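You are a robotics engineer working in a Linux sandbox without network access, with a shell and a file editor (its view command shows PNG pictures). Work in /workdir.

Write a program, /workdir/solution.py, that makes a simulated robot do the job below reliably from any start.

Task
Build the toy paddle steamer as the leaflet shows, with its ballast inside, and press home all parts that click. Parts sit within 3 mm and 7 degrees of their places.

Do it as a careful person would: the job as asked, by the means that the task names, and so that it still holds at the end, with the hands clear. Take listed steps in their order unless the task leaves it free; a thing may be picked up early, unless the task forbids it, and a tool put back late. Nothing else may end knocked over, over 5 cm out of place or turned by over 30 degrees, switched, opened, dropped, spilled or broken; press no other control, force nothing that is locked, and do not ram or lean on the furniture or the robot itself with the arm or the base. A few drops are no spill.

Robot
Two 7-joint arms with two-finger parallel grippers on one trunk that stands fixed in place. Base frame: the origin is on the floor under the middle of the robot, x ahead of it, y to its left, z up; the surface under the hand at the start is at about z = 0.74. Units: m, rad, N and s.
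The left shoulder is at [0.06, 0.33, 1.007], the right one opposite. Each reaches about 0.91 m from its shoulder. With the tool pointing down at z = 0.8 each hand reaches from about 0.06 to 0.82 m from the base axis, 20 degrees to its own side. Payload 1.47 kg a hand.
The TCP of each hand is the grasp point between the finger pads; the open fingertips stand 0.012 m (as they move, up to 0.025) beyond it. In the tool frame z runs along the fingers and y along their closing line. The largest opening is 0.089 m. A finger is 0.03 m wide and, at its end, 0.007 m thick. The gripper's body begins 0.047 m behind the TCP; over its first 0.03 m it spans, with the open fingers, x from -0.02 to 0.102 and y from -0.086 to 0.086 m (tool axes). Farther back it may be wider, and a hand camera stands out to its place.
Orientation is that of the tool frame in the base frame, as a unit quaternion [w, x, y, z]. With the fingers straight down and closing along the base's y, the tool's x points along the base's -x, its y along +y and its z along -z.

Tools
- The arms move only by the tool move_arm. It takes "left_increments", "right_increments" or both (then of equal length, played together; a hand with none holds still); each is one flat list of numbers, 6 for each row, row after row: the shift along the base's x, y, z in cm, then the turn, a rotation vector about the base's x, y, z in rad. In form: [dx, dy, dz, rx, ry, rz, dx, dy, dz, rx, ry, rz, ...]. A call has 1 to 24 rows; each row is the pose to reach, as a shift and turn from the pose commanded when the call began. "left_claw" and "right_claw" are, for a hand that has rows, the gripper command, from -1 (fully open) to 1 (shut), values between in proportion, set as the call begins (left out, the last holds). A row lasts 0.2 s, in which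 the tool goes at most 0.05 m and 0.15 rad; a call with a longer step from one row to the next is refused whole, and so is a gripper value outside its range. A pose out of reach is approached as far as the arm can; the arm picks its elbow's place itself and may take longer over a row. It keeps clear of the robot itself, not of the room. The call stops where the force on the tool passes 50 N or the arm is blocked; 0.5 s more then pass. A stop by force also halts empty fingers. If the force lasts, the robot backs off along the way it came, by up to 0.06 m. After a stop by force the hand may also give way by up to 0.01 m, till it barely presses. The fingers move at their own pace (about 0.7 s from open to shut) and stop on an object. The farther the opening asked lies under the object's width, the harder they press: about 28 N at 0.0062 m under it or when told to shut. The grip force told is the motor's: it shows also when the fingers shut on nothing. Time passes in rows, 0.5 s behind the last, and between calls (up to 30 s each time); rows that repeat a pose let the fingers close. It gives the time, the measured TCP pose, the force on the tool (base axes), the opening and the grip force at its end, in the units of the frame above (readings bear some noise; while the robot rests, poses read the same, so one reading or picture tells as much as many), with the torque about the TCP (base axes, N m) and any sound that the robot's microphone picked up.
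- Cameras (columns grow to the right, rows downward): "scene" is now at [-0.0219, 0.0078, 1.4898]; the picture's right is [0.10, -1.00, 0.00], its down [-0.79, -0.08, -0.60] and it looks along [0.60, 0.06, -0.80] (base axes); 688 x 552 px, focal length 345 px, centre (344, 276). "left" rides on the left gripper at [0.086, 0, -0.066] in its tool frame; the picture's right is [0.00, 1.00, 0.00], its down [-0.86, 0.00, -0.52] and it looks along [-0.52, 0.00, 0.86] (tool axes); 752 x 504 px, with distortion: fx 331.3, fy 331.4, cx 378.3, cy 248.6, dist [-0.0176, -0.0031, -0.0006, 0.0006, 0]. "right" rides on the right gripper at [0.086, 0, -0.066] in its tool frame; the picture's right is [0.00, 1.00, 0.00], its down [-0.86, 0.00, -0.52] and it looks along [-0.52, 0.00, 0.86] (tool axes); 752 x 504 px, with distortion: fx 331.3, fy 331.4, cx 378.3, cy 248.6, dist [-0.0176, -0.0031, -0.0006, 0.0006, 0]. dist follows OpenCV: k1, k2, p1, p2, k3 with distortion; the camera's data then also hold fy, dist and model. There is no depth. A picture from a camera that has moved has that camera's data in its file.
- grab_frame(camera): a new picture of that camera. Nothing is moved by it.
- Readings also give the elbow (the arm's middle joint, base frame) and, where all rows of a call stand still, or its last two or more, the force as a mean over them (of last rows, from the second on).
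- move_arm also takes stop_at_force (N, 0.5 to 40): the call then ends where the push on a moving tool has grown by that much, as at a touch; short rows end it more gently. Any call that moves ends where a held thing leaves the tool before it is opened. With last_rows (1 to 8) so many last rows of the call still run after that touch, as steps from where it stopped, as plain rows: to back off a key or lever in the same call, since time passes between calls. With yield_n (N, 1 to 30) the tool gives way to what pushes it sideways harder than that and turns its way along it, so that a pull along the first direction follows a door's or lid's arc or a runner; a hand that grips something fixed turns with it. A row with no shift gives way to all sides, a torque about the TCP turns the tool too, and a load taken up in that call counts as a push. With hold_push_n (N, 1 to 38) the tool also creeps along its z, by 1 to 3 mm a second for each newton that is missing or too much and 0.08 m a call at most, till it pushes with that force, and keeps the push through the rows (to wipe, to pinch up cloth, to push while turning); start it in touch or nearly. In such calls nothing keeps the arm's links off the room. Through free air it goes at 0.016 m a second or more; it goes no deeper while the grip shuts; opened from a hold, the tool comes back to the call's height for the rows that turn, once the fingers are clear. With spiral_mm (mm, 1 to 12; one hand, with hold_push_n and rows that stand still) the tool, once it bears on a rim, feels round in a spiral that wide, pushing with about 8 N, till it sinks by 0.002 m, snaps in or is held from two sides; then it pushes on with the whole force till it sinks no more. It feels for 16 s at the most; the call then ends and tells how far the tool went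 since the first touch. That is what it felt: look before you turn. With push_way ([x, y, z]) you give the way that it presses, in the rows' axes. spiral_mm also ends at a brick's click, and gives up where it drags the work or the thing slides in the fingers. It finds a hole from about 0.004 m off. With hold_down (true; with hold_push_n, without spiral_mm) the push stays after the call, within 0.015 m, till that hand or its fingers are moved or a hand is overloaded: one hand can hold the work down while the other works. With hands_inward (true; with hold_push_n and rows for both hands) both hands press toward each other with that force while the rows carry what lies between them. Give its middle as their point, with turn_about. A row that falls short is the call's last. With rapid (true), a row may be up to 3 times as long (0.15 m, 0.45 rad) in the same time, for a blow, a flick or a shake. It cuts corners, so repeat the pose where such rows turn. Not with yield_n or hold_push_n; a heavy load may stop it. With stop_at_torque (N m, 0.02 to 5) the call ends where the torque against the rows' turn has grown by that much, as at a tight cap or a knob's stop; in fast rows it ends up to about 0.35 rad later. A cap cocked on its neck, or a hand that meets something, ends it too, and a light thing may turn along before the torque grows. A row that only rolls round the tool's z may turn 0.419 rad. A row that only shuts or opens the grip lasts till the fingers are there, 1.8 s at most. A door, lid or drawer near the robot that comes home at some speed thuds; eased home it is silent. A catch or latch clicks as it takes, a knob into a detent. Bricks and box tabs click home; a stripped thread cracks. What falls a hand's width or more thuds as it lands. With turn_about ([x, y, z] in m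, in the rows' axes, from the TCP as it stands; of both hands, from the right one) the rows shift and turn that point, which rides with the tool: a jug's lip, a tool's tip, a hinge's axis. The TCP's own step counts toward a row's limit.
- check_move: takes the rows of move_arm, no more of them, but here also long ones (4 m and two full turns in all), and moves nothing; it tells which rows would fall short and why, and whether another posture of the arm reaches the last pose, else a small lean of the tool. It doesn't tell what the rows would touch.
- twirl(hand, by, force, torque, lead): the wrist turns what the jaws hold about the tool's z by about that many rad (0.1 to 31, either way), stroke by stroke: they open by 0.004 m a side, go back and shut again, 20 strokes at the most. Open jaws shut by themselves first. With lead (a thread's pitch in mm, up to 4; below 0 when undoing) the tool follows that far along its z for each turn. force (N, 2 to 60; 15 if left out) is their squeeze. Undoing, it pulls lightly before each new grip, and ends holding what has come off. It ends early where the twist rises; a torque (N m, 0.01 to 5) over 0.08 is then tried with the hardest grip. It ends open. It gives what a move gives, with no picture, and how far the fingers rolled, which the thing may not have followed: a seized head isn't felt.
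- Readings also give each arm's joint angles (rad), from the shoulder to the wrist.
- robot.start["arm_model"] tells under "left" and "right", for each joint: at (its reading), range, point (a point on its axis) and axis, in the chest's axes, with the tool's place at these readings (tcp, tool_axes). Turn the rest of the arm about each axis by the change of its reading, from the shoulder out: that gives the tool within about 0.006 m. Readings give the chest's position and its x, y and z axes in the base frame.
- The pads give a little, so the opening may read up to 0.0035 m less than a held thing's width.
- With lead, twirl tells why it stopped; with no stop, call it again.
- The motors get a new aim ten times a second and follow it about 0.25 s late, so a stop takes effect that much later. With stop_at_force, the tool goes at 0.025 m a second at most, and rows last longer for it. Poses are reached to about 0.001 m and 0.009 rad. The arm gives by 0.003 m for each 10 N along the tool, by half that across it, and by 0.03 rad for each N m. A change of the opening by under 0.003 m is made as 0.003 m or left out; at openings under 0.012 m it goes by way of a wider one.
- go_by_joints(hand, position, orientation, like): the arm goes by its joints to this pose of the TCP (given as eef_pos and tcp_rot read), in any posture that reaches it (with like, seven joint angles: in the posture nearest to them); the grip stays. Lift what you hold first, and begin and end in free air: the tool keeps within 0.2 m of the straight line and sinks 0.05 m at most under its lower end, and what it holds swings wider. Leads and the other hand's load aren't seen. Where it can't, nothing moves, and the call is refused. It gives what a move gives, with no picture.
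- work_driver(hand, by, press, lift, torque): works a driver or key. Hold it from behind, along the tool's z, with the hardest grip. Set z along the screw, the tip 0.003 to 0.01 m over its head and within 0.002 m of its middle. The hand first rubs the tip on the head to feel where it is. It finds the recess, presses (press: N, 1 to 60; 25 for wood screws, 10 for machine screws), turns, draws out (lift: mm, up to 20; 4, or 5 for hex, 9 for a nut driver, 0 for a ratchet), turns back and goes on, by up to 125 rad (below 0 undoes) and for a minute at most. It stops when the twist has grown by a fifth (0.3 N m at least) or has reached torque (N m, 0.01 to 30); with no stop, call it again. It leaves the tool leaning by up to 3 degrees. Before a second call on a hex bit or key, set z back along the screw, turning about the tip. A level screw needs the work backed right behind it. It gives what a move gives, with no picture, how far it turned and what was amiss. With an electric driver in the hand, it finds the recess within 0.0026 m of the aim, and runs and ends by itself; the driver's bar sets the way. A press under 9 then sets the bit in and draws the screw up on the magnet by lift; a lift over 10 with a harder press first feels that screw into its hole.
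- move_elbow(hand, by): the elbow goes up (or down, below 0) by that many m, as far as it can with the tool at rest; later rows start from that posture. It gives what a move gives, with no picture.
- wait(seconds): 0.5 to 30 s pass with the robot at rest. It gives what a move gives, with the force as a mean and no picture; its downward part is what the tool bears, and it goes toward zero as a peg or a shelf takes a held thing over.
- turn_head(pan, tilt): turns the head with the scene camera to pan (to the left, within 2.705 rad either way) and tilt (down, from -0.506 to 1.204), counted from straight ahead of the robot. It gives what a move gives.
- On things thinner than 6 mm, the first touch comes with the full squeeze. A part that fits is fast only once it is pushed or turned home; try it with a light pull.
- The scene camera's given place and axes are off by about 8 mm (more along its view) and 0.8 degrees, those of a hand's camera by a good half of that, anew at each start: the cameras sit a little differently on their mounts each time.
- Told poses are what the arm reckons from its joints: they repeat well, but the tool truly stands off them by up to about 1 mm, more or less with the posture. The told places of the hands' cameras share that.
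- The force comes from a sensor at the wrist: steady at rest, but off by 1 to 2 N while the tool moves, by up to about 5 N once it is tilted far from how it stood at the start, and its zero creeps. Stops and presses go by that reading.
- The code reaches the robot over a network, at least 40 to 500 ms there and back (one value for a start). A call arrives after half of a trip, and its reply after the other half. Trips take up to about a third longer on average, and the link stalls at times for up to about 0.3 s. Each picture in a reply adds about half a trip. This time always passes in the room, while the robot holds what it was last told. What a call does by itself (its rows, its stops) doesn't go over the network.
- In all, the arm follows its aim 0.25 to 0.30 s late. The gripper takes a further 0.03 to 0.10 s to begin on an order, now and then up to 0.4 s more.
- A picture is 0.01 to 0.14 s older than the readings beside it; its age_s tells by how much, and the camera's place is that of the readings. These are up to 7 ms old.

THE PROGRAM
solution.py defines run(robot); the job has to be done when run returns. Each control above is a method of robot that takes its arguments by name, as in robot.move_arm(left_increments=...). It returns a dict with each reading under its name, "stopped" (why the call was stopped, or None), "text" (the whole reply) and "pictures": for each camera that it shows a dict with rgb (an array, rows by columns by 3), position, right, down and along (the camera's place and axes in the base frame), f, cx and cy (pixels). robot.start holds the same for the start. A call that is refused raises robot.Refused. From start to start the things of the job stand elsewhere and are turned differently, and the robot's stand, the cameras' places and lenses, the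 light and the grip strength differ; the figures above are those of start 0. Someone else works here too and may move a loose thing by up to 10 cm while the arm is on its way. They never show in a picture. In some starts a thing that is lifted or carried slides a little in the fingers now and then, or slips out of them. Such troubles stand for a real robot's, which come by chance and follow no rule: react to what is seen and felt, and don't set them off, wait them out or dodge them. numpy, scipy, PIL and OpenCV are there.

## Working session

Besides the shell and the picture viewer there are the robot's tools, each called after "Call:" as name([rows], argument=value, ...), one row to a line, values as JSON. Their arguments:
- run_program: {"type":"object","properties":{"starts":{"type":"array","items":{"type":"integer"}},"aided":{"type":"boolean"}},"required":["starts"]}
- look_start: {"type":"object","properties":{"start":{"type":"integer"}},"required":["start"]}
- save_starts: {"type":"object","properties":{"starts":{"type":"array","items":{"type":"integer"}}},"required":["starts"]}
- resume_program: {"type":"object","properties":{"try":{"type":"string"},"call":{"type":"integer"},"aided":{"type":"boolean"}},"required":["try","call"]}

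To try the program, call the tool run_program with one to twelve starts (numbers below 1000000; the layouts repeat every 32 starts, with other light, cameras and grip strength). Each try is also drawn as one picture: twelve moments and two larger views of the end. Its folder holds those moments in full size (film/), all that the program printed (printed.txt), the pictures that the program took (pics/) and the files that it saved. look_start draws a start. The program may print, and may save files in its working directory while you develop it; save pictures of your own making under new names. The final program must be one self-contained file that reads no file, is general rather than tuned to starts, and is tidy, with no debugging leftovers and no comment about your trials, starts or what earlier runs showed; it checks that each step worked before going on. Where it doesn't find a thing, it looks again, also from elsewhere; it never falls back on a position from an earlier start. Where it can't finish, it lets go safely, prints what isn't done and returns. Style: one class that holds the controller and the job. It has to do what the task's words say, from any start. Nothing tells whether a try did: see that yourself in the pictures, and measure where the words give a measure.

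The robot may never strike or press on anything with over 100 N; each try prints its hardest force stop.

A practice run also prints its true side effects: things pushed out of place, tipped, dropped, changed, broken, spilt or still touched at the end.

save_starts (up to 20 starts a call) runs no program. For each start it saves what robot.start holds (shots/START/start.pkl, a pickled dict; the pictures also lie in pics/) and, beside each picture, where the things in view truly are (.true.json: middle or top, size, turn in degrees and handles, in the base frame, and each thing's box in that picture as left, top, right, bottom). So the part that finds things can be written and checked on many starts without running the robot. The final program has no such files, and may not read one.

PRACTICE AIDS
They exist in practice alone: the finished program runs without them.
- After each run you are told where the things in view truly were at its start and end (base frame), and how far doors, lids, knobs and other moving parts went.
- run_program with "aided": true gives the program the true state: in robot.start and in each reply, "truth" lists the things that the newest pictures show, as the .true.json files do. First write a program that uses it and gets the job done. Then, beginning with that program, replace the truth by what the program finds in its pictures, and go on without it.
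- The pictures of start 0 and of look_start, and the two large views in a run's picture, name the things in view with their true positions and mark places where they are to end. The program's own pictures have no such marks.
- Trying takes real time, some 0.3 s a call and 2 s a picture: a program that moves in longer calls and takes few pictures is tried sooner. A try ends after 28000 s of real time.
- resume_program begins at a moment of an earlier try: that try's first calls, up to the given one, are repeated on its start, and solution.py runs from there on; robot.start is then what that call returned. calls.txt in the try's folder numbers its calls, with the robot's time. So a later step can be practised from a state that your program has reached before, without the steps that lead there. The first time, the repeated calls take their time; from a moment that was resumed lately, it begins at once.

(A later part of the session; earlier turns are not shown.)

```bash
cd /workdir && sed -n 520,779p src/h_job.py
```

```text
        self.slide(hand, shift(z=15 if in_holder(part.kind, goal) else 7) @ target)
        self.slide(hand, shift(z=-3) @ target, 0.8, stop_at_force=3)
        part.pose, part.perched = released(part.kind, goal, rest), False
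        if part.kind == "hull":
            self.moor_at(part.pose)
        self.release()

    def drag(self, part):
        """Draws a part that cannot be gripped into the open, with the shut fingertips on top of it."""
        others = self.things(part)
        way = plan_drag(part, terrain(others, self.table, self.shunned), room_left(self.table, others))
        self.focus = middle_of(part)
        if way:
            hand, self.venture = way.hand, way.pose
            self.rest_both()
            self.grip(hand, 0)
            self.travel(hand, shift(z=20) @ way.pose)
            self.slide(hand, shift(z=4) @ way.pose)
            self.slide(hand, shift(z=-9) @ way.pose, 0.8, stop_at_force=2.5)
            self.slide(hand, shift(*way.move - EZ) @ self.tool[hand], 3, stop_at_force=12)
            self.slide(hand, shift(z=40) @ self.aim[hand], 4)
        self.give_up_on(part, f"the {part.kind} cannot be gripped where it lies")

    def sight(self, step, in_base):
        """Looks at the held part and at its seat from both sides. Gives the tool's pose that seats it."""
        held, base = self.held, self.boat[step.base]
        hand, ground, views = held.hand, self.ground(), []
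        target = shift(z=step.overlap + 12) @ base.pose @ in_base @ inv(held.in_tool)
        reach = np.ptp(apply(held.in_tool, held.part.shape.corners)[:, 1]) / 2 + 14
        for side in (1, -1):
            pose = within_reach(hand, shift(*(side * reach * unit(target[:3, 1] * (1, 1, 0)))) @ target)
            lift = max(0, 16 - headroom(ground.coarse, placed(pose, self.bulk(hand)))[0])
            self.travel(hand, within_reach(hand, shift(z=lift) @ pose))
            views.append(self.look(hand))
        self.fit_held(views)
        if (self.fit_boat(views, base.pose[:3, 3]) or 0) < 0.45:
            self.adrift = True
            raise RuntimeError("the boat is not where it was")
        near = new_thing(base.kind, base.pose)
        fit(views, [freedom([near], near.pose, (0.4, 0.4, 0.3, 0.002, 0.002, 0.005))], self.things(held.part, base)
            if base.kind != "hull" else [], (2.5, 1.5, 1.5))
        return near.pose @ in_base @ inv(held.in_tool)

    def probe(self, mouth):
        """Tries light touches round the pose at which the held part meets its seat, till the part enters.
        Gives the shift at which it did, or none."""
        for aside in np.r_[[np.zeros(3)], 0.8 * circle(6), 1.5 * circle(8)]:
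            self.slide(self.held.hand, shift(*aside) @ shift(z=1) @ mouth)
            if self.slide(self.held.hand, shift(*aside) @ shift(z=-5) @ mouth, 0.5, stop_at_force=2.5):
                return shift(*aside)
        return np.eye(4)

    def work_in(self, level):
        """Gets a held part that has caught on the way down to this level of the tool: by a light push that gives
        to the sides, or else by feeling round for the seat."""
        hand = self.held.hand
        for spiral in (False, True):
            if spiral and not self.clicked and self.tool[hand][2, 3] > level:
                self.follow(hand, [self.aim[hand]] * 2, hold_push_n=10, spiral_mm=3, push_way=[0, 0, -1])
                self.aim[hand] = self.tool[hand]
                self.slide(hand, shift(z=-4) @ self.tool[hand], 1, stop_at_force=2)
            if not self.clicked and self.tool[hand][2, 3] > level:
                self.push(hand, ENTERING_PUSH, level)

    def draw_out(self, height, unloaded):
        """Lifts the held part, but lowers it again if the boat hangs on it. Tells whether it came free."""
        hand, low = self.held.hand, self.tool[self.held.hand]
        self.slide(hand, shift(z=height) @ low, 4)
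        free = unloaded - self.force[hand][2] < HANGING_BOAT
        if not free:
            self.slide(hand, low, 2, stop_at_force=8)
        return free

    def insert(self, step, in_base):
        """Lowers the held part into its seat and pushes it on. One that sticks on the way is left for the fingertips."""
        hand, free = self.held.hand, step.kind == "wheel"
        for attempt in range(3):
            target, unloaded = self.sight(step, in_base), self.force[hand][2]
            heights = cv2.erode(height_map(self.things(self.held.part)), disc(2))
            if headroom(heights, placed(target, finger_points(round(self.opening[hand]))))[0] < -2.5:
                raise RuntimeError(f"the {step.name} has shifted in the fingers, which would meet the boat")
            self.travel(hand, shift(z=step.overlap + 4) @ target)
            self.aim[hand] = self.tool[hand]
            self.slide(hand, shift(z=step.overlap + 3) @ target)
            # The ring is so low that a firm push on its rim would swing it in the fingers.
            gentle = step.kind == "ring" and attempt < 2
            if gentle:
                target = self.probe(shift(z=step.overlap) @ target) @ target
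            if not gentle or not self.touched:
                self.slide(hand, shift(z=0.5 if free else -2.5) @ target, 1.2, stop_at_force=4)
            if not free and not gentle:
                self.work_in(target[2, 3] + 2.4)
            if step.press and self.tool[hand][2, 3] - target[2, 3] < step.overlap - 3:
                self.push(hand, PUSH_IN_GRIP, target[2, 3] - 2)
            elif not free and self.tool[hand][2, 3] - target[2, 3] < 3.5:
                self.push(hand, LIGHT_PUSH, target[2, 3] - 2)
            if self.clicked or self.tool[hand][2, 3] - target[2, 3] < 3.5 or not self.draw_out(step.overlap + 4, unloaded):
                return
        raise RuntimeError(f"the {step.name} does not go into its seat")

    def push(self, hand, force, lowest):
        """Pushes straight down, harder step by step, till the part clicks, and eases off again."""
        zero, felt = self.force[hand], np.zeros(3)
        for _ in range(20):
            if self.clicked or felt[2] > force or self.tool[hand][2, 3] < lowest:
                break
            deeper = shift(*0.3 * felt[:2], -min(3.5, 0.5 + (force - felt[2]) / 2)) @ self.aim[hand]
            if not self.follow(hand, [deeper] * 2, pressing=True) and self.touched:
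                break
            felt = self.force[hand] - zero
        self.slide(hand, self.tool[hand], 8)

    def press(self, step):
        """Presses a part home with the fingertips."""
        part, (height, forward, opening, turn) = self.boat[step.name], step.press
        self.presses[step.name] += 1
        tips = shift(forward, 0, height + tip_depth(opening)) @ spin(EX, PI)
        poses = np.array([likeness @ tips @ spin(EZ, angle) for likeness in likenesses(part.kind, part.pose)
                          for angle in (turn, -turn, PI + turn, PI - turn)])
        ground = terrain(self.things(), self.table, self.shunned)
        costs = {hand: awkwardness(hand, shift(z=1.5) @ poses, opening, 0, ground)
                 + norm(poses - self.tool[hand], axis=(1, 2)) / 500 for hand in SIDES}
        hand = min(SIDES, key=lambda hand: costs[hand].min())
        if costs[hand].min() == np.inf:
            raise RuntimeError(f"there is no way to press the {step.name}")
        self.focus, self.venture, self.clicked = middle_of(part), poses[costs[hand].argmin()], False
        on_part = inv(part.pose) @ self.venture
        self.rest(next(other for other in SIDES if other != hand))
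        self.travel(hand, shift(z=35) @ self.venture)
        self.grip(hand, opening)
        if not self.sits(step, [self.look(hand)]):
            self.verify(step)
            self.rest_both()
            self.grip(hand, opening)
        target = part.pose @ on_part
        self.travel(hand, shift(z=step.overlap + 2) @ target)
        self.slide(hand, shift(z=-2) @ target, 1.2, stop_at_force=4)
        self.push(hand, PUSH_BY_TIPS, target[2, 3] - 3)
        self.slide(hand, shift(z=35) @ self.aim[hand], 8)
        if not self.clicked:
            raise RuntimeError(f"the {step.name} does not click")
        self.fast.add(step.name)

    def seat(self, step, goal):
        held, base = self.held, self.boat[step.base]
        hand, part = held.hand, held.part
        self.focus, self.venture, self.clicked = goal[:3, 3], goal @ held.grip.tool, False
        self.insert(step, inv(base.pose) @ goal)
        self.forget(part)
        part.pose, part.aboard, self.boat[step.name] = base.pose @ step.seat, base.aboard @ step.seat, part
        if step.press and self.clicked:
            self.fast.add(step.name)
        self.release()
        if not step.press and not self.sits(step, [self.look(hand)]):
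            self.verify(step)

    # ------------------------------------------------------------ the steps

    def plan(self, choices):
        """The easiest way to bring a loose part nearer to one of these seats."""
        ways = []
        for step, part in product(choices, self.loose):
            if part.kind == step.kind:
                seats, others = seat_poses(step.kind, self.boat[step.base].pose @ step.seat), self.things(part)
                way = plan_carry(part, seats, terrain(others, self.table, self.shunned), room_left(self.table, others))
                if way:
                    way.step = step
                    ways.append(way)
        return min(ways, key=lambda way: way.cost, default=None)

    def fetch_boat(self):
        """Brings the boat nearer if an end of it is hard to reach, while it is low enough to be gripped."""
        hull = self.boat["hull"]
        if remoteness(hull.pose) > EASY_REACH and "long cabin" not in self.boat:
            others = self.things(hull)
            ground = terrain(others, self.table, self.shunned)
            way = easiest_carry(hull, [berths(hull, room_left(self.table, others))], ground)
            if way and self.pick(way):
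                self.set_down(way.goal, UPRIGHT)

    def advance(self, choices):
        """Takes a part to one of these seats, or to a place where it can be gripped better."""
        self.fetch_boat()
        parts = [part for part in self.loose if part.kind == choices[0].kind]
        if not parts:
            raise RuntimeError(f"the {choices[0].name} is not to be seen")
        for part in parts:
            if part.doubtful:
                self.look_at_marks(part)
        way = self.plan(choices)
        if not way:
            self.drag(parts[0])
        if self.pick(way):
            self.seat(way.step, way.goal) if way.rest == SEATED else self.set_down(way.goal, way.rest)

    def unpressed(self):
        return [step for step in JOINTS if step.press and step.name in self.boat and step.name not in self.fast]

    def work(self):
        """Does the leaflet's steps that are left, and at the end looks at the parts that only lie in their seats."""
        for choices in STEPS:
            for _ in range(MOST_CARRIES):
                for step in self.unpressed():
                    if self.presses[step.name] < MOST_PRESSES:
                        self.press(step)
                left = [step for step in choices if step.name not in self.boat]
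                if not left:
                    break
                self.advance(left)
            else:
                raise RuntimeError(f"the {left[0].name} takes too many new grips")
        views = self.look_round(apply(self.boat["hull"].pose, (-25, 0, 60)), 230)
        for step in JOINTS:
            if not step.press and step.kind not in ("ballast", "mast") and not self.sits(step, views):
                self.verify(step)

    def let_go(self):
        """Sets down what is held, to be looked at anew, and takes the hands away."""
        if held := self.held:
            self.slide(held.hand, shift(z=25) @ self.aim[held.hand], 5)
            self.set_down(*held.haven)
            self.forget(held.part)
        for hand in SIDES:
            if self.tool[hand][2, 3] < TABLE + 180:
                self.grip(hand, min(FULL_OPENING, self.opening[hand] + 6))
                self.slide(hand, shift(z=50) @ self.aim[hand], 8)
        self.rest_both()

    def recover(self):
        """Looks afresh round the place of a mishap, and finds again whatever has moved."""
        views = self.look_round(np.r_[self.focus[:2], TABLE + 20], 260) if self.focus is not None else []
        self.recognise(views)
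        self.search(views)

    def build(self):
        setbacks, most_built = 0, 0
        while setbacks < MOST_SETBACKS:
            try:
                self.let_go()
                self.recover() if self.stocked else self.take_stock()
                self.work()
                break
            except (RuntimeError, self.robot.Refused) as trouble:
                print(f"Setback: {trouble}.")
                self.shunned, self.venture = self.shunned + [self.venture] * (self.venture is not None), None
                built = len(self.boat) + len(self.fast)
                setbacks, most_built = 1 if built > most_built else setbacks + 1, max(built, most_built)
        for _ in range(3):
            try:
                self.let_go()
                break
            except (RuntimeError, self.robot.Refused) as trouble:
                print(f"While letting go: {trouble}.")
        undone = [f"the {step.name} is not fitted" for step in JOINTS if step.name not in self.boat]
        undone += [f"the {step.name} is not pressed home" for step in self.unpressed()]
        print("Not done: " + "; ".join(undone) + "." if undone else "The paddle steamer is built.")


def run(robot):
    Shipwright(robot).build()
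```

```bash
cd /workdir && cat src/g_plans.py src/f_arm.py
```

```text
# ---------------------------------------------------------------- grips and plans

TIP_CLEARANCE, TAKING_GAP, LEAVING_GAP = 1.2, 7.0, 2.5
ALOFT = 200
STOP_COST = 1.5


def best_tips(face, tool, span, limits):
    """Where the fingertips, span apart outside, cover the face best and keep over the limits; and how well."""
    across, closing, along = tool[:3, :3].T
    aside, depth = np.mgrid[-20:20.1:1, -6:16.1:0.25].reshape(2, -1, 1)
    tips = face.mean(0) + aside * across + depth * along
    inside = np.minimum(15.5 - abs(face @ across - (tips @ across)[:, None]), (tips @ along)[:, None] - face @ along)
    hold = np.clip(inside / 4 - 0.2, 0, 1).mean(1) + 0.02 * np.minimum(inside, 8).mean(1) - 0.003 * abs(aside[:, 0])
    for up, level in limits:
        hold[tips @ up - 15.5 * abs(across @ up) - span / 2 * abs(closing @ up) < level + TIP_CLEARANCE] = 0
    return tips[hold.argmax()], hold.max()


@lru_cache(4)
def alone(kind, up, height):
    """A part by itself, this way up and so high over the table, and its terrain."""
    pose = shift(z=height) @ settled(kind, frame((600, 0, 0), Rotation.align_vectors([EZ], [up])[0].as_matrix()))
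    return pose, terrain([new_thing(kind, pose)])


@cache
def grips(kind, start, end):
    """The ways to hold a part from one rest to another or to its seat. Each has the tool's pose in the part's
    frame, and the way from which the fingers come: from above, or square to the faces where these slant."""
    ways, ups = [], [tipped(rest or UPRIGHT)[2, :3] for rest in (start, end)]
    lift = ALOFT if end == SEATED else fall(kind, end)
    for pair, angle in product(KINDS[kind].pairs, range(-180, 180, 10)):
        limits = [(up, (SHAPES[kind].corners @ up).min() - height) for up, height in zip(ups, (0, lift))]
        if end == SEATED or min(up[2] for up in ups) > 0.7:
            limits.append((EZ, pair.floor + pair.sunk * (end == SEATED)))
        tool = spin(pair.axis, rad(angle)) @ pair.square
        slant, rise = abs(ups[0] @ pair.axis), unit(ups[0] - (ups[0] @ pair.axis) * pair.axis)
        if max(tool[:3, 2] @ up for up in ups) > -0.1 or slant > 0.8 or abs(ups[1] @ pair.axis) > 0.2:
            continue
        gap = min(TAKING_GAP, (FULL_OPENING - pair.width) / 2)
        tips, hold = best_tips(pair.points, tool, pair.width + 2 * gap + 14, limits)
        cost = pair.penalty + 4 * (1.15 - hold) + 20 * max(0, 0.25 - hold) + 2 * slant
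        ends = [(alone(kind, tuple(rise.round(3)), ALOFT * (slant > 0.01)), gap),
                (alone(kind, tuple(ups[1].round(3)), lift), LEAVING_GAP)]
        for turn in (0, PI) if hold > 0.12 else ():
            grip = shift(*(tips - tool[:3, 2] * tip_depth(pair.width))) @ tool @ spin(EZ, turn)
            if all(crowding(pose @ grip, pair.width, room, ground)[0] < np.inf for (pose, ground), room in ends):
                ways.append(Record(tool=grip, rise=rise, width=pair.width, gap=gap, cost=cost))
    return ways


def station(rest, poses, cost=0.0):
    """Poses that a part may be brought to, with what it costs to go on from each."""
    return Record(rest=rest, poses=np.array(poses), cost=np.zeros(len(poses)) + cost)


def carries(kind, source, targets, ground):
    """Each way to take a part on to one of the targets, with its whole cost from each of the source's poses."""
    for target in targets:
        poses, onward = target.poses[target.cost < np.inf], target.cost[target.cost < np.inf]
        for grip in grips(kind, source.rest, target.rest) if len(poses) else ():
            for hand in SIDES:
                taking = grip.cost + awkwardness(hand, source.poses @ grip.tool, grip.width, grip.gap, ground)
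                if taking.min() < np.inf:
                    leaving = onward + awkwardness(hand, poses @ grip.tool, grip.width, LEAVING_GAP, ground)
                    yield Record(hand=hand, grip=grip, goal=poses[leaving.argmin()], rest=target.rest,
                                 costs=taking + leaving.min())


def easiest_carry(part, targets, ground):
    rest = rest_of(part)
    source = station(rest, likenesses(part.kind, part.pose) if rest in KINDS[part.kind].rests else [part.pose])
    way = min(carries(part.kind, source, targets, ground), key=lambda way: way.costs.min(), default=None)
    if way is None or way.costs.min() == np.inf:
        return None
    way.part, way.cost = part, way.costs.min()
    way.likeness = inv(part.pose) @ source.poses[way.costs.argmin()]
    return way


def turned_at(spots, kind, rest):
    """The part's poses at these spots, ROUND turns at each."""
    turns = np.array([spin(EZ, 2 * PI * k / ROUND) @ resting(kind, rest) for k in range(ROUND)])
    return np.array([shift(*spot) @ turns for spot in spots]).reshape(-1, 4, 4)


def free_places(kind, rest, room):
    """Some spots where the part can be set down, and for each turn there a cost for the want of room."""
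    spots = np.mgrid[380:740:45, -440:441:45, 0:1].reshape(3, -1).T
    clearance = np.array([under(room, placed(turned_at([spot], kind, rest), part_points(kind)), CELL).min(1) for spot in spots])
    chosen = []
    for i in np.argsort(norm(spots - (520, 0, 0), axis=1) / 20 - np.minimum(clearance.max(1), 45)):
        if len(chosen) < 12 and all(norm(spots[i] - spots[j]) > 60 for j in chosen):
            chosen.append(i)
    clearance = clearance[chosen].ravel()
    return spots[chosen], np.where(clearance > 10, np.maximum(0, 40 - clearance) / 40, np.inf)


def remoteness(hull_poses):
    """How far the boat's farther end is from the nearer shoulder."""
    ends = placed(hull_poses, np.array([(-140, 0, 0), (76, 0, 0)]))
    return np.min([norm((ends - shoulder(hand))[..., :2], axis=2) for hand in SIDES], 0).max(1)


def berths(hull, room):
    """Free places for the boat where both its ends are in easier reach."""
    place = station(UPRIGHT, turned_at(np.mgrid[440:700:20, -160:161:20, 0:1].reshape(3, -1).T, "hull", UPRIGHT))
    clearance = under(room, placed(place.poses, part_points("hull")[::3]), CELL).min(1)
    reach = remoteness(place.poses)
    place.cost = np.maximum(0, reach - 630) / 30 + np.maximum(0, 30 - clearance) / 20
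    place.cost += norm(place.poses - hull.pose, axis=(1, 2)) / 200 + (1 - place.poses[:, :3, 0] @ hull.pose[:3, 0]) / 4
    place.cost[(clearance < 10) | (reach > remoteness(hull.pose) - 30)] = np.inf
    return place


def stops(kind, rest, room, targets, ground):
    """The stations where a part may be set down to rest this way, on its way to the targets."""
    spots, cost = free_places(kind, rest, room)
    place = station(rest, turned_at(spots, kind, rest))
    onward = np.min([cost + np.inf] + [way.costs for way in carries(kind, place, targets, ground)], 0)
    alike = onward.reshape(len(spots), folds(kind, place.poses[0]), -1)
    place.cost = STOP_COST + cost + np.broadcast_to(alike.min(1, keepdims=True), alike.shape).ravel()
    leans = LEANS.get(kind, []) if rest == UPRIGHT else []
    return [place] + [station(lean, turned_at(spots, kind, lean), place.cost + 0.5) for lean in leans]


def plan_carry(part, seats, ground, room):
    """The first carry of the easiest way to a seat, which may lead by stops on the table for a new grip."""
    kind, seat, places = part.kind, station(SEATED, seats), []
    rests = [rest for rest in KINDS[kind].rests if rest != OVERTURNED and not in_holder(kind, tipped(rest))]
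    rests = rests[:1] if rest_of(part) == UPRIGHT else rests
    least = min(grip.cost for grip in grips(kind, UPRIGHT, SEATED))
    for count in range(1, 5):
        way = easiest_carry(part, places + [seat] * (not part.perched), ground)
        if count == 4 or way and way.cost < (count + 1 + part.perched) * (least + STOP_COST):
            return way
        places = [place for rest in rests for place in stops(kind, rest, room, [seat] + places, ground)]


def plan_drag(part, ground, room):
    """Where shut fingertips can bear on a part, and the move that brings it farthest from other things and into reach."""
    moves = 28 * circle(16)
    clearance = np.minimum(under(room, placed([shift(*move) @ part.pose for move in moves], part_points(part.kind)), CELL), 20)
    move = moves[np.argmax(clearance.mean(1) + clearance.min(1) - 0.1 * norm(middle_of(part) + moves - (520, 0, TABLE), axis=1))]
    heights, ways = height_map([part]), []
    for hand in SIDES:
        poses = []
        for lead, lean, roll in product((0, 0.15, 0.3), (0, 0.3, 0.6, 0.8, 0.95), np.arange(-6, 7) * PI / 12):
            pose = tool_pose((0, 0, 0), heading(middle_of(part) - shoulder(hand)), lean, roll)
            tips = apply(pose, finger_points(0))
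            pose = shift(*(middle_of(part) + lead * move - tips[tips[:, 2] < tips[:, 2].min() + 1].mean(0))) @ pose
            poses.append(shift(z=-headroom(heights, placed(pose, finger_points(0)))[0]) @ pose)
        costs = sum(awkwardness(hand, shift(*share * move) @ np.array(poses), 0, 0, ground) for share in (0, 0.5, 1))
        costs += norm(np.array(poses)[:, :2, 3] - middle_of(part)[:2], axis=1) / 4
        ways.append(Record(hand=hand, pose=poses[costs.argmin()], move=move, cost=costs.min()))
    return min((way for way in ways if way.cost < np.inf), key=lambda way: way.cost, default=None)


# ---------------------------------------------------------------- the arms

SIDES = {"left": 1, "right": -1}
UPPER_ARM, FOREARM, LONGEST_SPAN = 297.7, 351.2, 642.0


def shoulder(hand):
    return np.array([60, 330 * SIDES[hand], 1007.0])


def angle_about(axis, start, end):
    return np.arctan2((axis * np.cross(start, end)).sum(-1), (start * end).sum(-1))


def corner_angle(side, other, opposite):
    return np.arccos(np.clip((side ** 2 + other ** 2 - opposite ** 2) / (2 * side * other), -1, 1))


def posture(hand, pose):
    """How the arm reaches the pose, or each of many, with its elbow straight above the line from shoulder to wrist."""
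    along = pose[..., :3, 2]
    flange = forearm = pose[..., :3, 3] - 247 * along - shoulder(hand)
    for _ in range(5):
        crank = unit(forearm - along * (forearm * along).sum(-1, keepdims=True))
        wrist = flange - 76 * crank
        span, outward_way = norm(wrist, axis=-1), unit(wrist * (1, 1, 0))
        rise = np.arcsin(wrist[..., 2] / span)
        slope = rise - corner_angle(FOREARM, span, UPPER_ARM) - 0.2225
        forearm = outward_way * np.cos(slope)[..., None] + EZ * np.sin(slope)[..., None]
    lean, mirror = PI / 2 - rise - corner_angle(UPPER_ARM, span, FOREARM) - 0.1773, -SIDES[hand]
    joints = [mirror * heading(wrist), lean, 0 * lean, PI / 2 - slope - lean,
              mirror * angle_about(forearm, np.cross(EZ, outward_way), np.cross(crank, along)),
              np.arccos((forearm * along).sum(-1)), mirror * angle_about(along, crank, pose[..., :3, 0])]
    return Record(joints=np.array(joints), span=span, wrist=wrist + shoulder(hand), forearm=forearm,
                  hinge=np.cross(crank, along))


def strain(arm):
    """How awkward a posture is; infinite where it is out of reach or too near a joint's limit."""
    roll, bend, twist = abs(arm.joints[4:])
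    cost = np.maximum(0, arm.span - 600) / 40 + 3 * np.maximum(0, 0.55 - bend) + 30 * np.maximum(0, 0.33 - bend)
    cost += 0.1 * twist + 1.5 * np.maximum(0, twist - 1.4) ** 2 + 2 * np.maximum(0, roll - 1.6) ** 2
    return np.where((arm.span > 190) & (arm.span < LONGEST_SPAN) & (twist < 2.5) & (roll < 2.4), cost, np.inf)


def within_reach(hand, pose):
    """The pose, brought toward the shoulder as far as the arm needs."""
    for _ in range(3):
        arm = posture(hand, pose)
        pose = shift(*min(0, LONGEST_SPAN - arm.span) * unit((arm.wrist - shoulder(hand)) * (1, 1, 0))) @ pose
    return pose


def tool_pose(place, bearing, lean=0.0, roll=0.0):
    """Fingers down and camera toward the bearing; then leaned that way, and rolled about the fingers."""
    return shift(*place) @ spin(EZ, bearing) @ spin(EY, -lean) @ spin(EZ, roll) @ spin(EX, PI)


def viewing_pose(hand, point, distance, lean, roll):
    """The tool's pose for its camera to look at the point, leaning away from the shoulder."""
    pose = tool_pose((0, 0, 0), heading(point - shoulder(hand)), lean, roll)
    return shift(*(point - apply(pose, CAMERA_PLACE + distance * CAMERA_WAY))) @ pose


def reached_by(hand, model, joints):
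    """The tool's pose at these joint angles, by the robot's own model of the arm."""
    pose = frame(1000 * np.array(model["tcp"]), np.array(model["tool_axes"]).T)
    for point, axis, turn in list(zip(1000 * np.array(model["point"]), np.array(model["axis"]), joints - model["at"]))[::-1]:
        pose = shift(*point) @ spin(axis, turn) @ shift(*-point) @ pose
    return frame(pose[:3, 3] + shoulder(hand)[2] * EZ, Rotation.from_matrix(pose[:3, :3]).as_matrix())


def route(hand, start, end):
    """Poses from start to end along which the wrist neither straightens nor winds up. For that, the fingers may
    swing by way of pointing down, and may twist the long way round."""
    shares, routes = np.linspace(0, 1, 50), []
    for bow in (0, 0.5, 1.5):
        poses = [start]
        for share in shares[1:]:
            between = start + share * (end - start)
            swing = np.cross(poses[-1][:3, 2], unit(between[:3, 2] - 4 * bow * share * (1 - share) * EZ))
            poses.append(nudged(poses[-1], np.r_[(between - poses[-1])[:3, 3], unit(swing) * np.arcsin(norm(swing))]))
        short_way = angle_about(end[:3, 2], poses[-1][:3, 0], end[:3, 0])
        for twist in (short_way, short_way - 2 * PI * np.sign(short_way)):
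            path = np.array([pose @ spin(EZ, twist * share) for pose, share in zip(poses, shares)])
            wrist = abs(posture(hand, path).joints[4:]) * [[1], [-1], [1]]
            excess = np.maximum(0, wrist.max(1) - np.maximum(wrist[:, [0, -1]].max(1) + 0.04, (2.0, -0.5, 2.6)))
            routes.append((excess @ (5, 20, 20) + 0.3 * bow + 0.1 * abs(twist), path))
    return min(routes, key=lambda entry: entry[0])[1]


# ---------------------------------------------------------------- keeping clear of things

@cache
def finger_points(opening, deeper=0.0):
    points, sparse = surface(finger_pieces(opening), 4), surface(finger_pieces(opening), 8)
    return np.r_[points[points[:, 2] > 8], sparse[sparse[:, 2] <= 8]] + deeper * EZ


BODY_POINTS = surface(body_pieces(), 20)
HALF_BALL = 62 * np.vstack([np.cos(dip) * circle(count) - np.sin(dip) * EZ
                            for dip, count in ((0, 16), (0.4, 15), (0.8, 11), (1.2, 6), (PI / 2, 1))])
LEEWAY = 40


def terrain(things, table=None, shunned=()):
    """The things' heights, each widened a little, some more and generously. Beside the table may be a wall.
    The shunned poses of the tool are those at which something went wrong."""
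    heights = height_map(things)
    if table is not None:
        sides = GRID[table][:, 1]
        y = np.arange(heights.shape[1]) + CORNER[1]
        heights[:, (y < sides.min() - LEEWAY) | (y > sides.max() + LEEWAY)] = 2 * TABLE
    return Record(fine=cv2.dilate(heights, disc(1)), middling=cv2.dilate(heights, disc(5)),
                  coarse=cv2.dilate(heights, disc(9)), shunned=shunned)


def headroom(heights, points):
    return (points[..., 2] - under(heights, points)).min(1) if len(points) else np.zeros(0)


def placed(poses, points):
    """A row of the points for each of the poses."""
    points = np.c_[points, np.ones(len(points))].astype(np.float32)
    return (np.reshape(poses, (-1, 4, 4))[:, :3].astype(np.float32) @ points.T).transpose(0, 2, 1)


def links(hand, poses):
    """Points under the wrist, which is wide along its hinge, and under the forearm, for each of the poses."""
    arm = posture(hand, poses)
    middles = (35 * arm.hinge, -35 * arm.hinge, -70 * arm.forearm, -150 * arm.forearm)
    return np.concatenate([(arm.wrist + middle)[:, None] + HALF_BALL for middle in middles], 1)


def crowding(poses, width, gap, ground):
    """The cost of coming straight down to each pose with the fingers a gap wider than width on each side."""
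    opening = round(width + 2 * gap)
    fingers = placed(poses, finger_points(opening, round(tip_depth(width) - tip_depth(opening), 1)))
    room = headroom(ground.coarse, placed(poses, BODY_POINTS))
    cost = 0.6 * (headroom(ground.middling, fingers) < 0.4) + np.maximum(0, 20 - room) / 20
    return np.where((headroom(ground.fine, fingers) > 0.4) & (room > 4), cost, np.inf)


def awkwardness(hand, poses, width, gap, ground):
    """The cost of taking or leaving a part at each of these poses of the tool."""
    cost = strain(posture(hand, poses)) + 0.6 * (1 + poses[:, 2, 2])
    cost[posture(hand, shift(z=60) @ poses).span > LONGEST_SPAN + 3] = np.inf
    for pose in ground.shunned:
        cost += (norm(poses[:, :3, 3] - pose[:3, 3], axis=1) < 12) & (norm((poses - pose)[:, :3, :3], axis=(1, 2)) < 0.6)
    within = np.flatnonzero(cost < np.inf)
    for some in np.array_split(within, len(within) // 100 + 1):
        room = headroom(ground.coarse, links(hand, poses[some]))
        cost[some] += crowding(poses[some], width, gap, ground) + np.where(room > 4, np.maximum(0, 30 - room) / 15, np.inf)
    return cost
```

```bash
cd /workdir && cat src/e_finding.py
```

```text
# ---------------------------------------------------------------- finding things

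WOOD = np.array([190, 135, 72])
# Ranges of hue (degrees), saturation and value, once the picture is balanced on the table's wood.
TINTS = {
    "wood": ((24, 39), (0.42, 0.8), (0.4, 1.1)),
    "red": ((-12, 14), (0.48, 1), (0.25, 2)),
    "orange": ((12, 33), (0.75, 1), (0.45, 2)),
    "brown": ((13, 27), (0.52, 1), (0.17, 0.6)),
    "yellow": ((38, 60), (0.72, 1), (0.35, 2)),
    "cream": ((39, 64), (0.24, 0.6), (0.68, 2)),
    "green": ((62, 135), (0.4, 1), (0.06, 2)),
    "teal": ((140, 190), (0.33, 1), (0.25, 2)),
    "blue": ((195, 235), (0.2, 1), (0.25, 2)),
    "pale": ((-60, 300), (0, 0.38), (0.35, 2)),
    "black": ((-60, 300), (0, 1), (0, 0.24)),
}
CELL = 2.0
CORNER = np.array([260.0, -700.0])
GRID = np.mgrid[0:370, 0:700].transpose(1, 2, 0) * CELL + CORNER


def height_map(things):
    """The height of the highest thing over each square millimetre of the table."""
    heights = np.full((2 * GRID.shape[0], 2 * GRID.shape[1]), TABLE, np.float32)
    solids = [apply(thing.pose, corners) for thing in things for corners in thing.shape.solids]
    for corners in sorted(solids, key=lambda corners: corners[:, 2].max()):
        outline = cv2.convexHull((16 * (corners[:, :2] - CORNER)[:, ::-1]).astype(np.int32))
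        cv2.fillConvexPoly(heights, outline, corners[:, 2].max(), shift=4)
    return heights


def under(heights, points, cell=1):
    """The map's values under the points, which come in rows."""
    return pick_from(heights, (points[..., 1::-1] - CORNER[::-1].astype(np.float32)) / cell, cv2.INTER_NEAREST)


def disc(radius):
    return cv2.getStructuringElement(cv2.MORPH_ELLIPSE, (2 * radius + 1,) * 2)


def room_left(table, things):
    """For each cell of the grid, how far it is from these things and from the table's edges."""
    free = table & (height_map(things)[::2, ::2] <= TABLE)
    return CELL * cv2.distanceTransform(np.pad(free, 1).astype(np.uint8), cv2.DIST_L2, 5)[1:-1, 1:-1]


def hsv(image):
    colours = cv2.cvtColor((image / 255).astype(np.float32), cv2.COLOR_RGB2HSV)
    colours[..., 0] = (colours[..., 0] + 60) % 360 - 60
    return colours


def tinted(view, tint):
    """The pixels of this colour, as ones."""
    def within(colours, ranges):
        return cv2.inRange(colours, *np.array(ranges, float).T) > 0

    if not hasattr(view, "colours"):
        wood = view.image[within(hsv(view.image), TINTS["wood"])]
        view.colours = hsv(view.image * (WOOD / np.median(wood, 0) if len(wood) > 5000 else 1))
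    return within(view.colours, TINTS[tint]).astype(np.float32)


def silhouette(view, things, marked=()):
    """Ones where the view shows these things, and twos where it shows the marked ones."""
    mask = np.zeros(view.image.shape[:2], np.uint8)
    solids = [(apply(thing.pose, corners), value) for value, group in ((1, things), (2, marked))
              for thing in group for corners in thing.shape.solids]
    for corners, value in sorted(solids, key=lambda solid: solid[0][:, 2].max()):
        if apply(inv(view.pose), corners)[:, 2].min() > 5:
            cv2.fillConvexPoly(mask, cv2.convexHull((16 * project(view, corners)).astype(np.int32)), value, shift=4)
    return mask


def clues(view, tint, known):
    """Where the view would tell of a new thing of this colour: fully, or less where known things of other
    colours may stand before it."""
    alike = [thing for thing in known if thing.kind not in KINDS or KINDS[thing.kind].tint == tint]
    mask = silhouette(view, [thing for thing in known if not any(thing is other for other in alike)], alike)
    telling = np.where(mask > 0, 0.3 + 0.7 * tinted(view, tint), 1).astype(np.float32)
    telling[cv2.dilate(silhouette(view, view.screens), disc(10)) | cv2.dilate(mask // 2, disc(3)) > 0] = 0
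    telling[[0, -1]], telling[:, [0, -1]] = 0, 0
    return telling


def colour_maps(views, tint, levels, known=()):
    """For each of these heights over each cell of the grid, the share of the views that show the colour there."""
    votes, voters = np.zeros((2, len(levels), *GRID.shape[:2]), np.float32)
    for view in views:
        telling, coloured = clues(view, tint, known), tinted(view, tint)
        for i, level in enumerate(levels):
            points = np.insert(GRID[2::5, 2::5], 2, level, axis=2)
            pixels = project(view, points.reshape(-1, 3)).reshape(*points.shape[:2], 2)
            pixels, depth = (cv2.resize(coarse, GRID.shape[1::-1])
                             for coarse in (pixels, (points - view.pose[:3, 3]) @ view.pose[:3, 2]))
            weight = pick_from(telling, pixels) * (depth > 40) * (300 / np.maximum(depth, 150)) ** 2
            votes[i] += weight * pick_from(coloured, pixels)
            voters[i] += weight
    return votes / (voters + 0.15)


def patches(shares, length, width, count):
    """The middles of the patches of about this size that stand out best, each with its contrast."""
    inner = max(3, int(np.sqrt(length * width) / CELL) | 1)
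    contrast = cv2.blur(shares, (inner, inner)) - cv2.blur(shares, (3 * inner, 3 * inner))
    for _ in range(count):
        if (height := contrast.max()) > 0.04:
            peak = place = GRID.reshape(-1, 2)[contrast.argmax()]
            for _ in range(4):
                near = norm(GRID - place, axis=2) < 0.62 * max(length, width)
                place = np.average(GRID[near], 0, shares[near] + 1e-6)
            contrast[near | (norm(GRID - peak, axis=2) < inner * CELL)] = 0
            yield place, height


def edge_field(view, tint, blur):
    """How crisply, and which way, edges run near this colour: as the cosine and sine of twice their angle."""
    gx, gy = (cv2.Sobel(view.image, -1, *order, scale=1 / 8) for order in ((1, 0), (0, 1)))
    xx, yy, xy = (gx * gx).sum(2), (gy * gy).sum(2), (gx * gy).sum(2)
    ridge = np.maximum(np.sqrt(xx + yy) - cv2.GaussianBlur(np.sqrt(xx + yy), (0, 0), 2), 0)
    strength = np.minimum(5 * cv2.blur(tinted(view, tint), (9, 9)), 1) * ridge / (ridge + 2)
    return cv2.GaussianBlur(np.dstack([xx - yy, 2 * xy]) * (strength / (xx + yy + 1))[..., None], (0, 0), blur)


def rough_poses(kind, rest, place, views, known, body):
    """The likeliest few poses of a part that rests near this place."""
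    def shifted_pixels(view, points):
        return project(view, (points + shifts[:, None]).reshape(-1, 3)).reshape(len(shifts), -1, 2)

    tint, spacing = KINDS[kind].tint, max(0.06 * SHAPES[kind].extent, 1.3)
    shifts = np.mgrid[-8:9, -8:9, 0:1].reshape(3, -1).T * spacing
    step = PI / 36 if SHAPES[kind].extent > 80 else PI / 18
    yaws = np.arange(0, 2 * PI / folds(kind, rest) - 0.01, step) if folds(kind, rest) < ROUND else [0]
    poses = [shift(*place) @ spin(EZ, yaw) @ rest for yaw in yaws]
    skin = part_points(kind)[::len(part_points(kind)) // 60 + 1]
    edges, colours = np.zeros((2, len(poses), len(shifts)))
    for view in views:
        field = edge_field(view, tint, 0.8 * spacing * view.focal[0] / norm(view.pose[:3, 3] - poses[0][:3, 3]))
        mask = tinted(view, tint)
        for i, pose in enumerate(poses):
            points, normals, _ = visible_edges(view, new_thing(kind, pose, body), known)
            if len(points) > 4:
                stride = len(points) // 100 + 1
                u, v = edge_pixels(view, points[::stride], normals[::stride])[1].T
                found = pick_from(field, shifted_pixels(view, points[::stride]))
                edges[i] += stride * (found * np.c_[u * u - v * v, 2 * u * v]).sum((1, 2))
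                colours[i] += pick_from(mask, shifted_pixels(view, apply(pose, skin))).mean(1)
    scores = (edges * (0.2 + colours)).reshape(len(poses), 17, 17)
    peaks = np.argwhere((scores == maximum_filter(scores, 3, mode="wrap")) & (scores > 0.5 * scores.max()))
    return [shift(*shifts[17 * i + j]) @ poses[k] for k, i, j in sorted(peaks, key=lambda peak: -scores[tuple(peak)])[:5]]


def nearest_views(views, point, count):
    """The views that show the point best."""
    def poorness(view):
        local = apply(inv(view.pose), point)
        return norm(local) * (1 + (local[0] ** 2 + local[1] ** 2) / local[2] ** 2)

    return sorted((view for view in views if in_sight(view, point[None], ())[0]), key=poorness)[:count]


def colour_share(thing, views, known):
    """How much of the thing has its colour in the views."""
    skin, others = apply(thing.pose, part_points(thing.kind)), [other for other in known if other is not thing]
    shown = [pick_from(tinted(view, KINDS[thing.kind].tint), project(view, skin)[None])[0][in_sight(view, skin, others)]
             for view in views]
    return sum(colours.sum() for colours in shown) / max(sum(map(len, shown)), 5)


def rate(thing, matches, views, known, least=12):
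    """Notes how well the views show the thing: as a score up to 1, and as the sum of what speaks for it."""
    thing.score = agreement(matches, least) * min(1, 0.3 + 2.5 * colour_share(thing, views, known))
    thing.evidence = (thing.score - 0.35) * max(edge_count(matches), least)


def play(thing, slack=10.0, rise=0.03):
    """Frees the thing to slide and turn on the table, or every way if it is perched."""
    thing.pose = thing.pose if thing.perched else settled(thing.kind, thing.pose)
    spread = (slack, slack, slack, 0.03 * slack, 0.03 * slack, 0.3) if thing.perched else (slack, slack, rise, 0.001, 0.001, 0.3)
    return freedom([thing], frame(middle_of(thing)), spread)


def turned_over(part):
    return part.pose @ shift(z=2 * part.shape.middle[2]) @ spin(EX, PI)


def mark_evidence(part, views, others):
    """How much more the views show the part's marks where they should be than where they would be were it turned over."""
    darkness = []
    for pose in (part.pose, turned_over(part)):
        total, weights = 0.0, 0.05
        for (place, beside), view in product(MARKS.get(part.kind, []), views):
            mark = pose @ place
            way = view.pose[:3, 3] - mark[:3, 3]
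            facing = mark[:3, 2] @ unit(way)
            if facing > 0.25 and in_sight(view, mark[None, :3, 3], others)[0]:
                inner, outer = (pick_from(view.image, project(view, apply(mark, points))[None])[0].mean(0)
                                for points in (1.4 * circle(12), beside))
                weight = (300 * facing / norm(way)) ** 2
                total, weights = total + weight * (0.72 - inner @ outer / (outer @ outer + 1)), weights + weight
        darkness.append(total / weights)
    return darkness[0] - darkness[1]


def fits_among(part, known):
    """Whether the part keeps, for the most, out of the known things."""
    points = apply(part.pose, part_points(part.kind))
    within = points[:, 2] < TABLE - 3
    for other in known:
        depths = np.c_[apply(inv(other.pose), points), np.ones(len(points))] @ other.shape.planes.T
        within |= (np.maximum.reduceat(depths, other.shape.starts, 1) < -1.4).any(1)
    return within.mean() < 0.15


def locate(kind, place, views, known, body=None):
    """The ways that a part fits on the table near this place."""
    found = []
    views = nearest_views(views, np.r_[place, TABLE + 10], 3)
    for rank, rest in enumerate(KINDS[kind].rests if views else []):
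        for pose in rough_poses(kind, resting(kind, rest), place, views[:2], known, body):
            thing = new_thing(kind, pose, body)
            wide = max(0.1 * thing.shape.extent, 4)
            matches = fit(views, [play(thing, rise=0.3 * wide)], known, (wide, wide, (wide + 4) / 2, 4, 3, 2, 1.5))
            rate(thing, matches, views, known, 0.25 * len(thing.shape.core))
            thing.height = (thing.pose - settled(kind, thing.pose))[2, 3]
            thing.pose, thing.evidence = settled(kind, thing.pose), thing.evidence - 0.1 * abs(thing.evidence) * (rank > 0)
            found.append(thing)
    return distinct(found)


def find(kind, views, table, known, count, least=0.5, body=None):
    """Up to count parts of this kind on the table, other than the known ones."""
    room, found = room_left(table, known), []
    span = np.ptp(apply(tipped(KINDS[kind].rests[0]), SHAPES[kind].corners), axis=0)
    shares = colour_maps(views, KINDS[kind].tint, TABLE + span[2] * np.array([0.35, 0.6, 0.85]), known).mean(0)
    for place, _ in patches(shares * (room > 8), *span[:2], 10):
        found += [thing for thing in locate(kind, place, views, known, body)
                  if under(room, middle_of(thing)[None, None], CELL) > 4]
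        found = distinct(found)
        if sum(thing.score > 0.72 for thing in found) >= count:
            break
    return [thing for thing in found[:count] if thing.score > least]


def distinct(things):
    """For each place the thing that most speaks for; the best scoring first."""
    chosen = []
    for thing in sorted(things, key=lambda thing: -thing.evidence):
        if all(norm(middle_of(thing) - middle_of(other)) > 20 for other in chosen):
            chosen.append(thing)
    return sorted(chosen, key=lambda thing: -thing.score)


def glimpses(kind, views, table, known, count):
    """The points, on the table or on what stands there, that have the colour of this kind of part."""
    levels = TABLE + np.arange(8, 130, 12)
    support = cv2.dilate(height_map(known)[::2, ::2], disc(round(0.5 * SHAPES[kind].extent)))
    inland = room_left(table, [thing for thing in known if thing.kind == "leaflet"]) > 12
    width, length = np.sort(np.ptp(SHAPES[kind].corners, axis=0))[1:]
    found = [(contrast, np.r_[place, level])
             for level, shares in zip(levels, colour_maps(views, KINDS[kind].tint, levels, known))
             for place, contrast in patches(shares ** 2 * (inland & (level < support + 30)), length, width, count)]
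    chosen = []
    for _, point in sorted(found, key=lambda entry: -entry[0]):
        if all(norm((point - other)[:2]) > max(30, 0.5 * length) for other in chosen):
            chosen.append(point)
    return chosen[:count]


def locate_perched(kind, point, views, known):
    """The ways that a part fits near this point, however it is turned: first by its colour, then by its edges."""
    def cover(pose):
        total, corners = 0.0, apply(pose, body.corners)
        for view, gain in zip(views, gains):
            pixels, mask = (4 * project(view, corners)).astype(np.int32), np.zeros(gain.shape, np.uint8)
            for outline in np.split(pixels, ends):
                cv2.fillConvexPoly(mask, cv2.convexHull(outline), 1, shift=4)
            total += cv2.sumElems(cv2.copyTo(gain, mask))[0]
        return total * (1 - np.sign(total) * 0.05 * max(0, TABLE - 2 - corners[:, 2].min()))

    def climb(pose, size):
        best = cover(pose @ to_middle)
        for share in np.geomspace(size, 0.25 * size, 130):
            trial = nudged(pose, share * random.normal(size=6) * (random.random(6) < 0.5) * np.repeat([body.extent / 2, 1], 3))
            if (value := cover(trial @ to_middle)) > best:
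                best, pose = value, trial
        return best, pose

    body, tint, random = SHAPES[kind], KINDS[kind].tint, np.random.default_rng(0)
    to_middle, ends = shift(*-body.middle), np.cumsum([len(corners) for corners in body.solids])[:-1]
    gains = [cv2.resize(clues(view, tint, known) * (1.7 * tinted(view, tint) - 0.7), None, fx=0.25, fy=0.25,
                        interpolation=cv2.INTER_AREA) for view in views]
    turns = Rotation.random(600, random).as_matrix()
    point = climb(max((frame(point, turn) for turn in turns[:100]), key=lambda pose: cover(pose @ to_middle)), 0.6)[1][:3, 3]
    starts = sorted((frame(point, turn) for turn in turns), key=lambda pose: -cover(pose @ to_middle))[:24]
    peaks = sorted((climb(pose, 0.3) for pose in starts), key=lambda entry: -entry[0])[:8]
    found = []
    for (_, pose), flip in product(peaks, (np.eye(4), spin(EX, PI), spin(EY, PI), spin(EZ, PI))):
        thing = new_thing(kind, climb(pose @ flip, 0.12)[1] @ to_middle, perched=True)
        rate(thing, fit(views, [play(thing)], known, (9, 7, 5, 4, 3, 2, 1.5)), views, known, 0.25 * len(body.core))
        thing.pose, thing.evidence = plainest(kind, thing.pose), 0.8 * thing.evidence
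        found.append(thing)
    return distinct(found)


def find_table(views):
    """The cells of the grid that lie on the table, and the leaflet, at whose foot the wood ends."""
    wood = colour_maps(views, "wood", [TABLE])[0]
    _, labels, sizes, _ = cv2.connectedComponentsWithStats(cv2.erode((wood > 0.6).astype(np.uint8), disc(2)))
    outline = cv2.convexHull(np.argwhere(labels == 1 + sizes[1:, 4].argmax())[:, ::-1].astype(np.int32))
    table = cv2.fillConvexPoly(np.zeros(wood.shape, np.uint8), outline, 1) > 0
    local = np.mgrid[-170:171:2, -560:561:2].transpose(1, 2, 0)
    best, pose = -np.inf, None
    for yaw in rad(np.arange(-24, 25, 1.5)):
        turned = shift(800, 0, TABLE) @ spin(EZ, yaw)
        cells = (local @ turned[:2, :2].T + turned[:2, 3] - CORNER) / CELL
        strips = cv2.blur(pick_from(wood, cells[..., ::-1]), (210, 6))
        drop = strips[:-6] - strips[6:]
        i, j = np.unravel_index(drop.argmax(), drop.shape)
        if drop[i, j] > best:
            best, pose = drop[i, j], turned @ shift(*local[i + 3, j])
    return table, new_thing("leaflet", pose)
```

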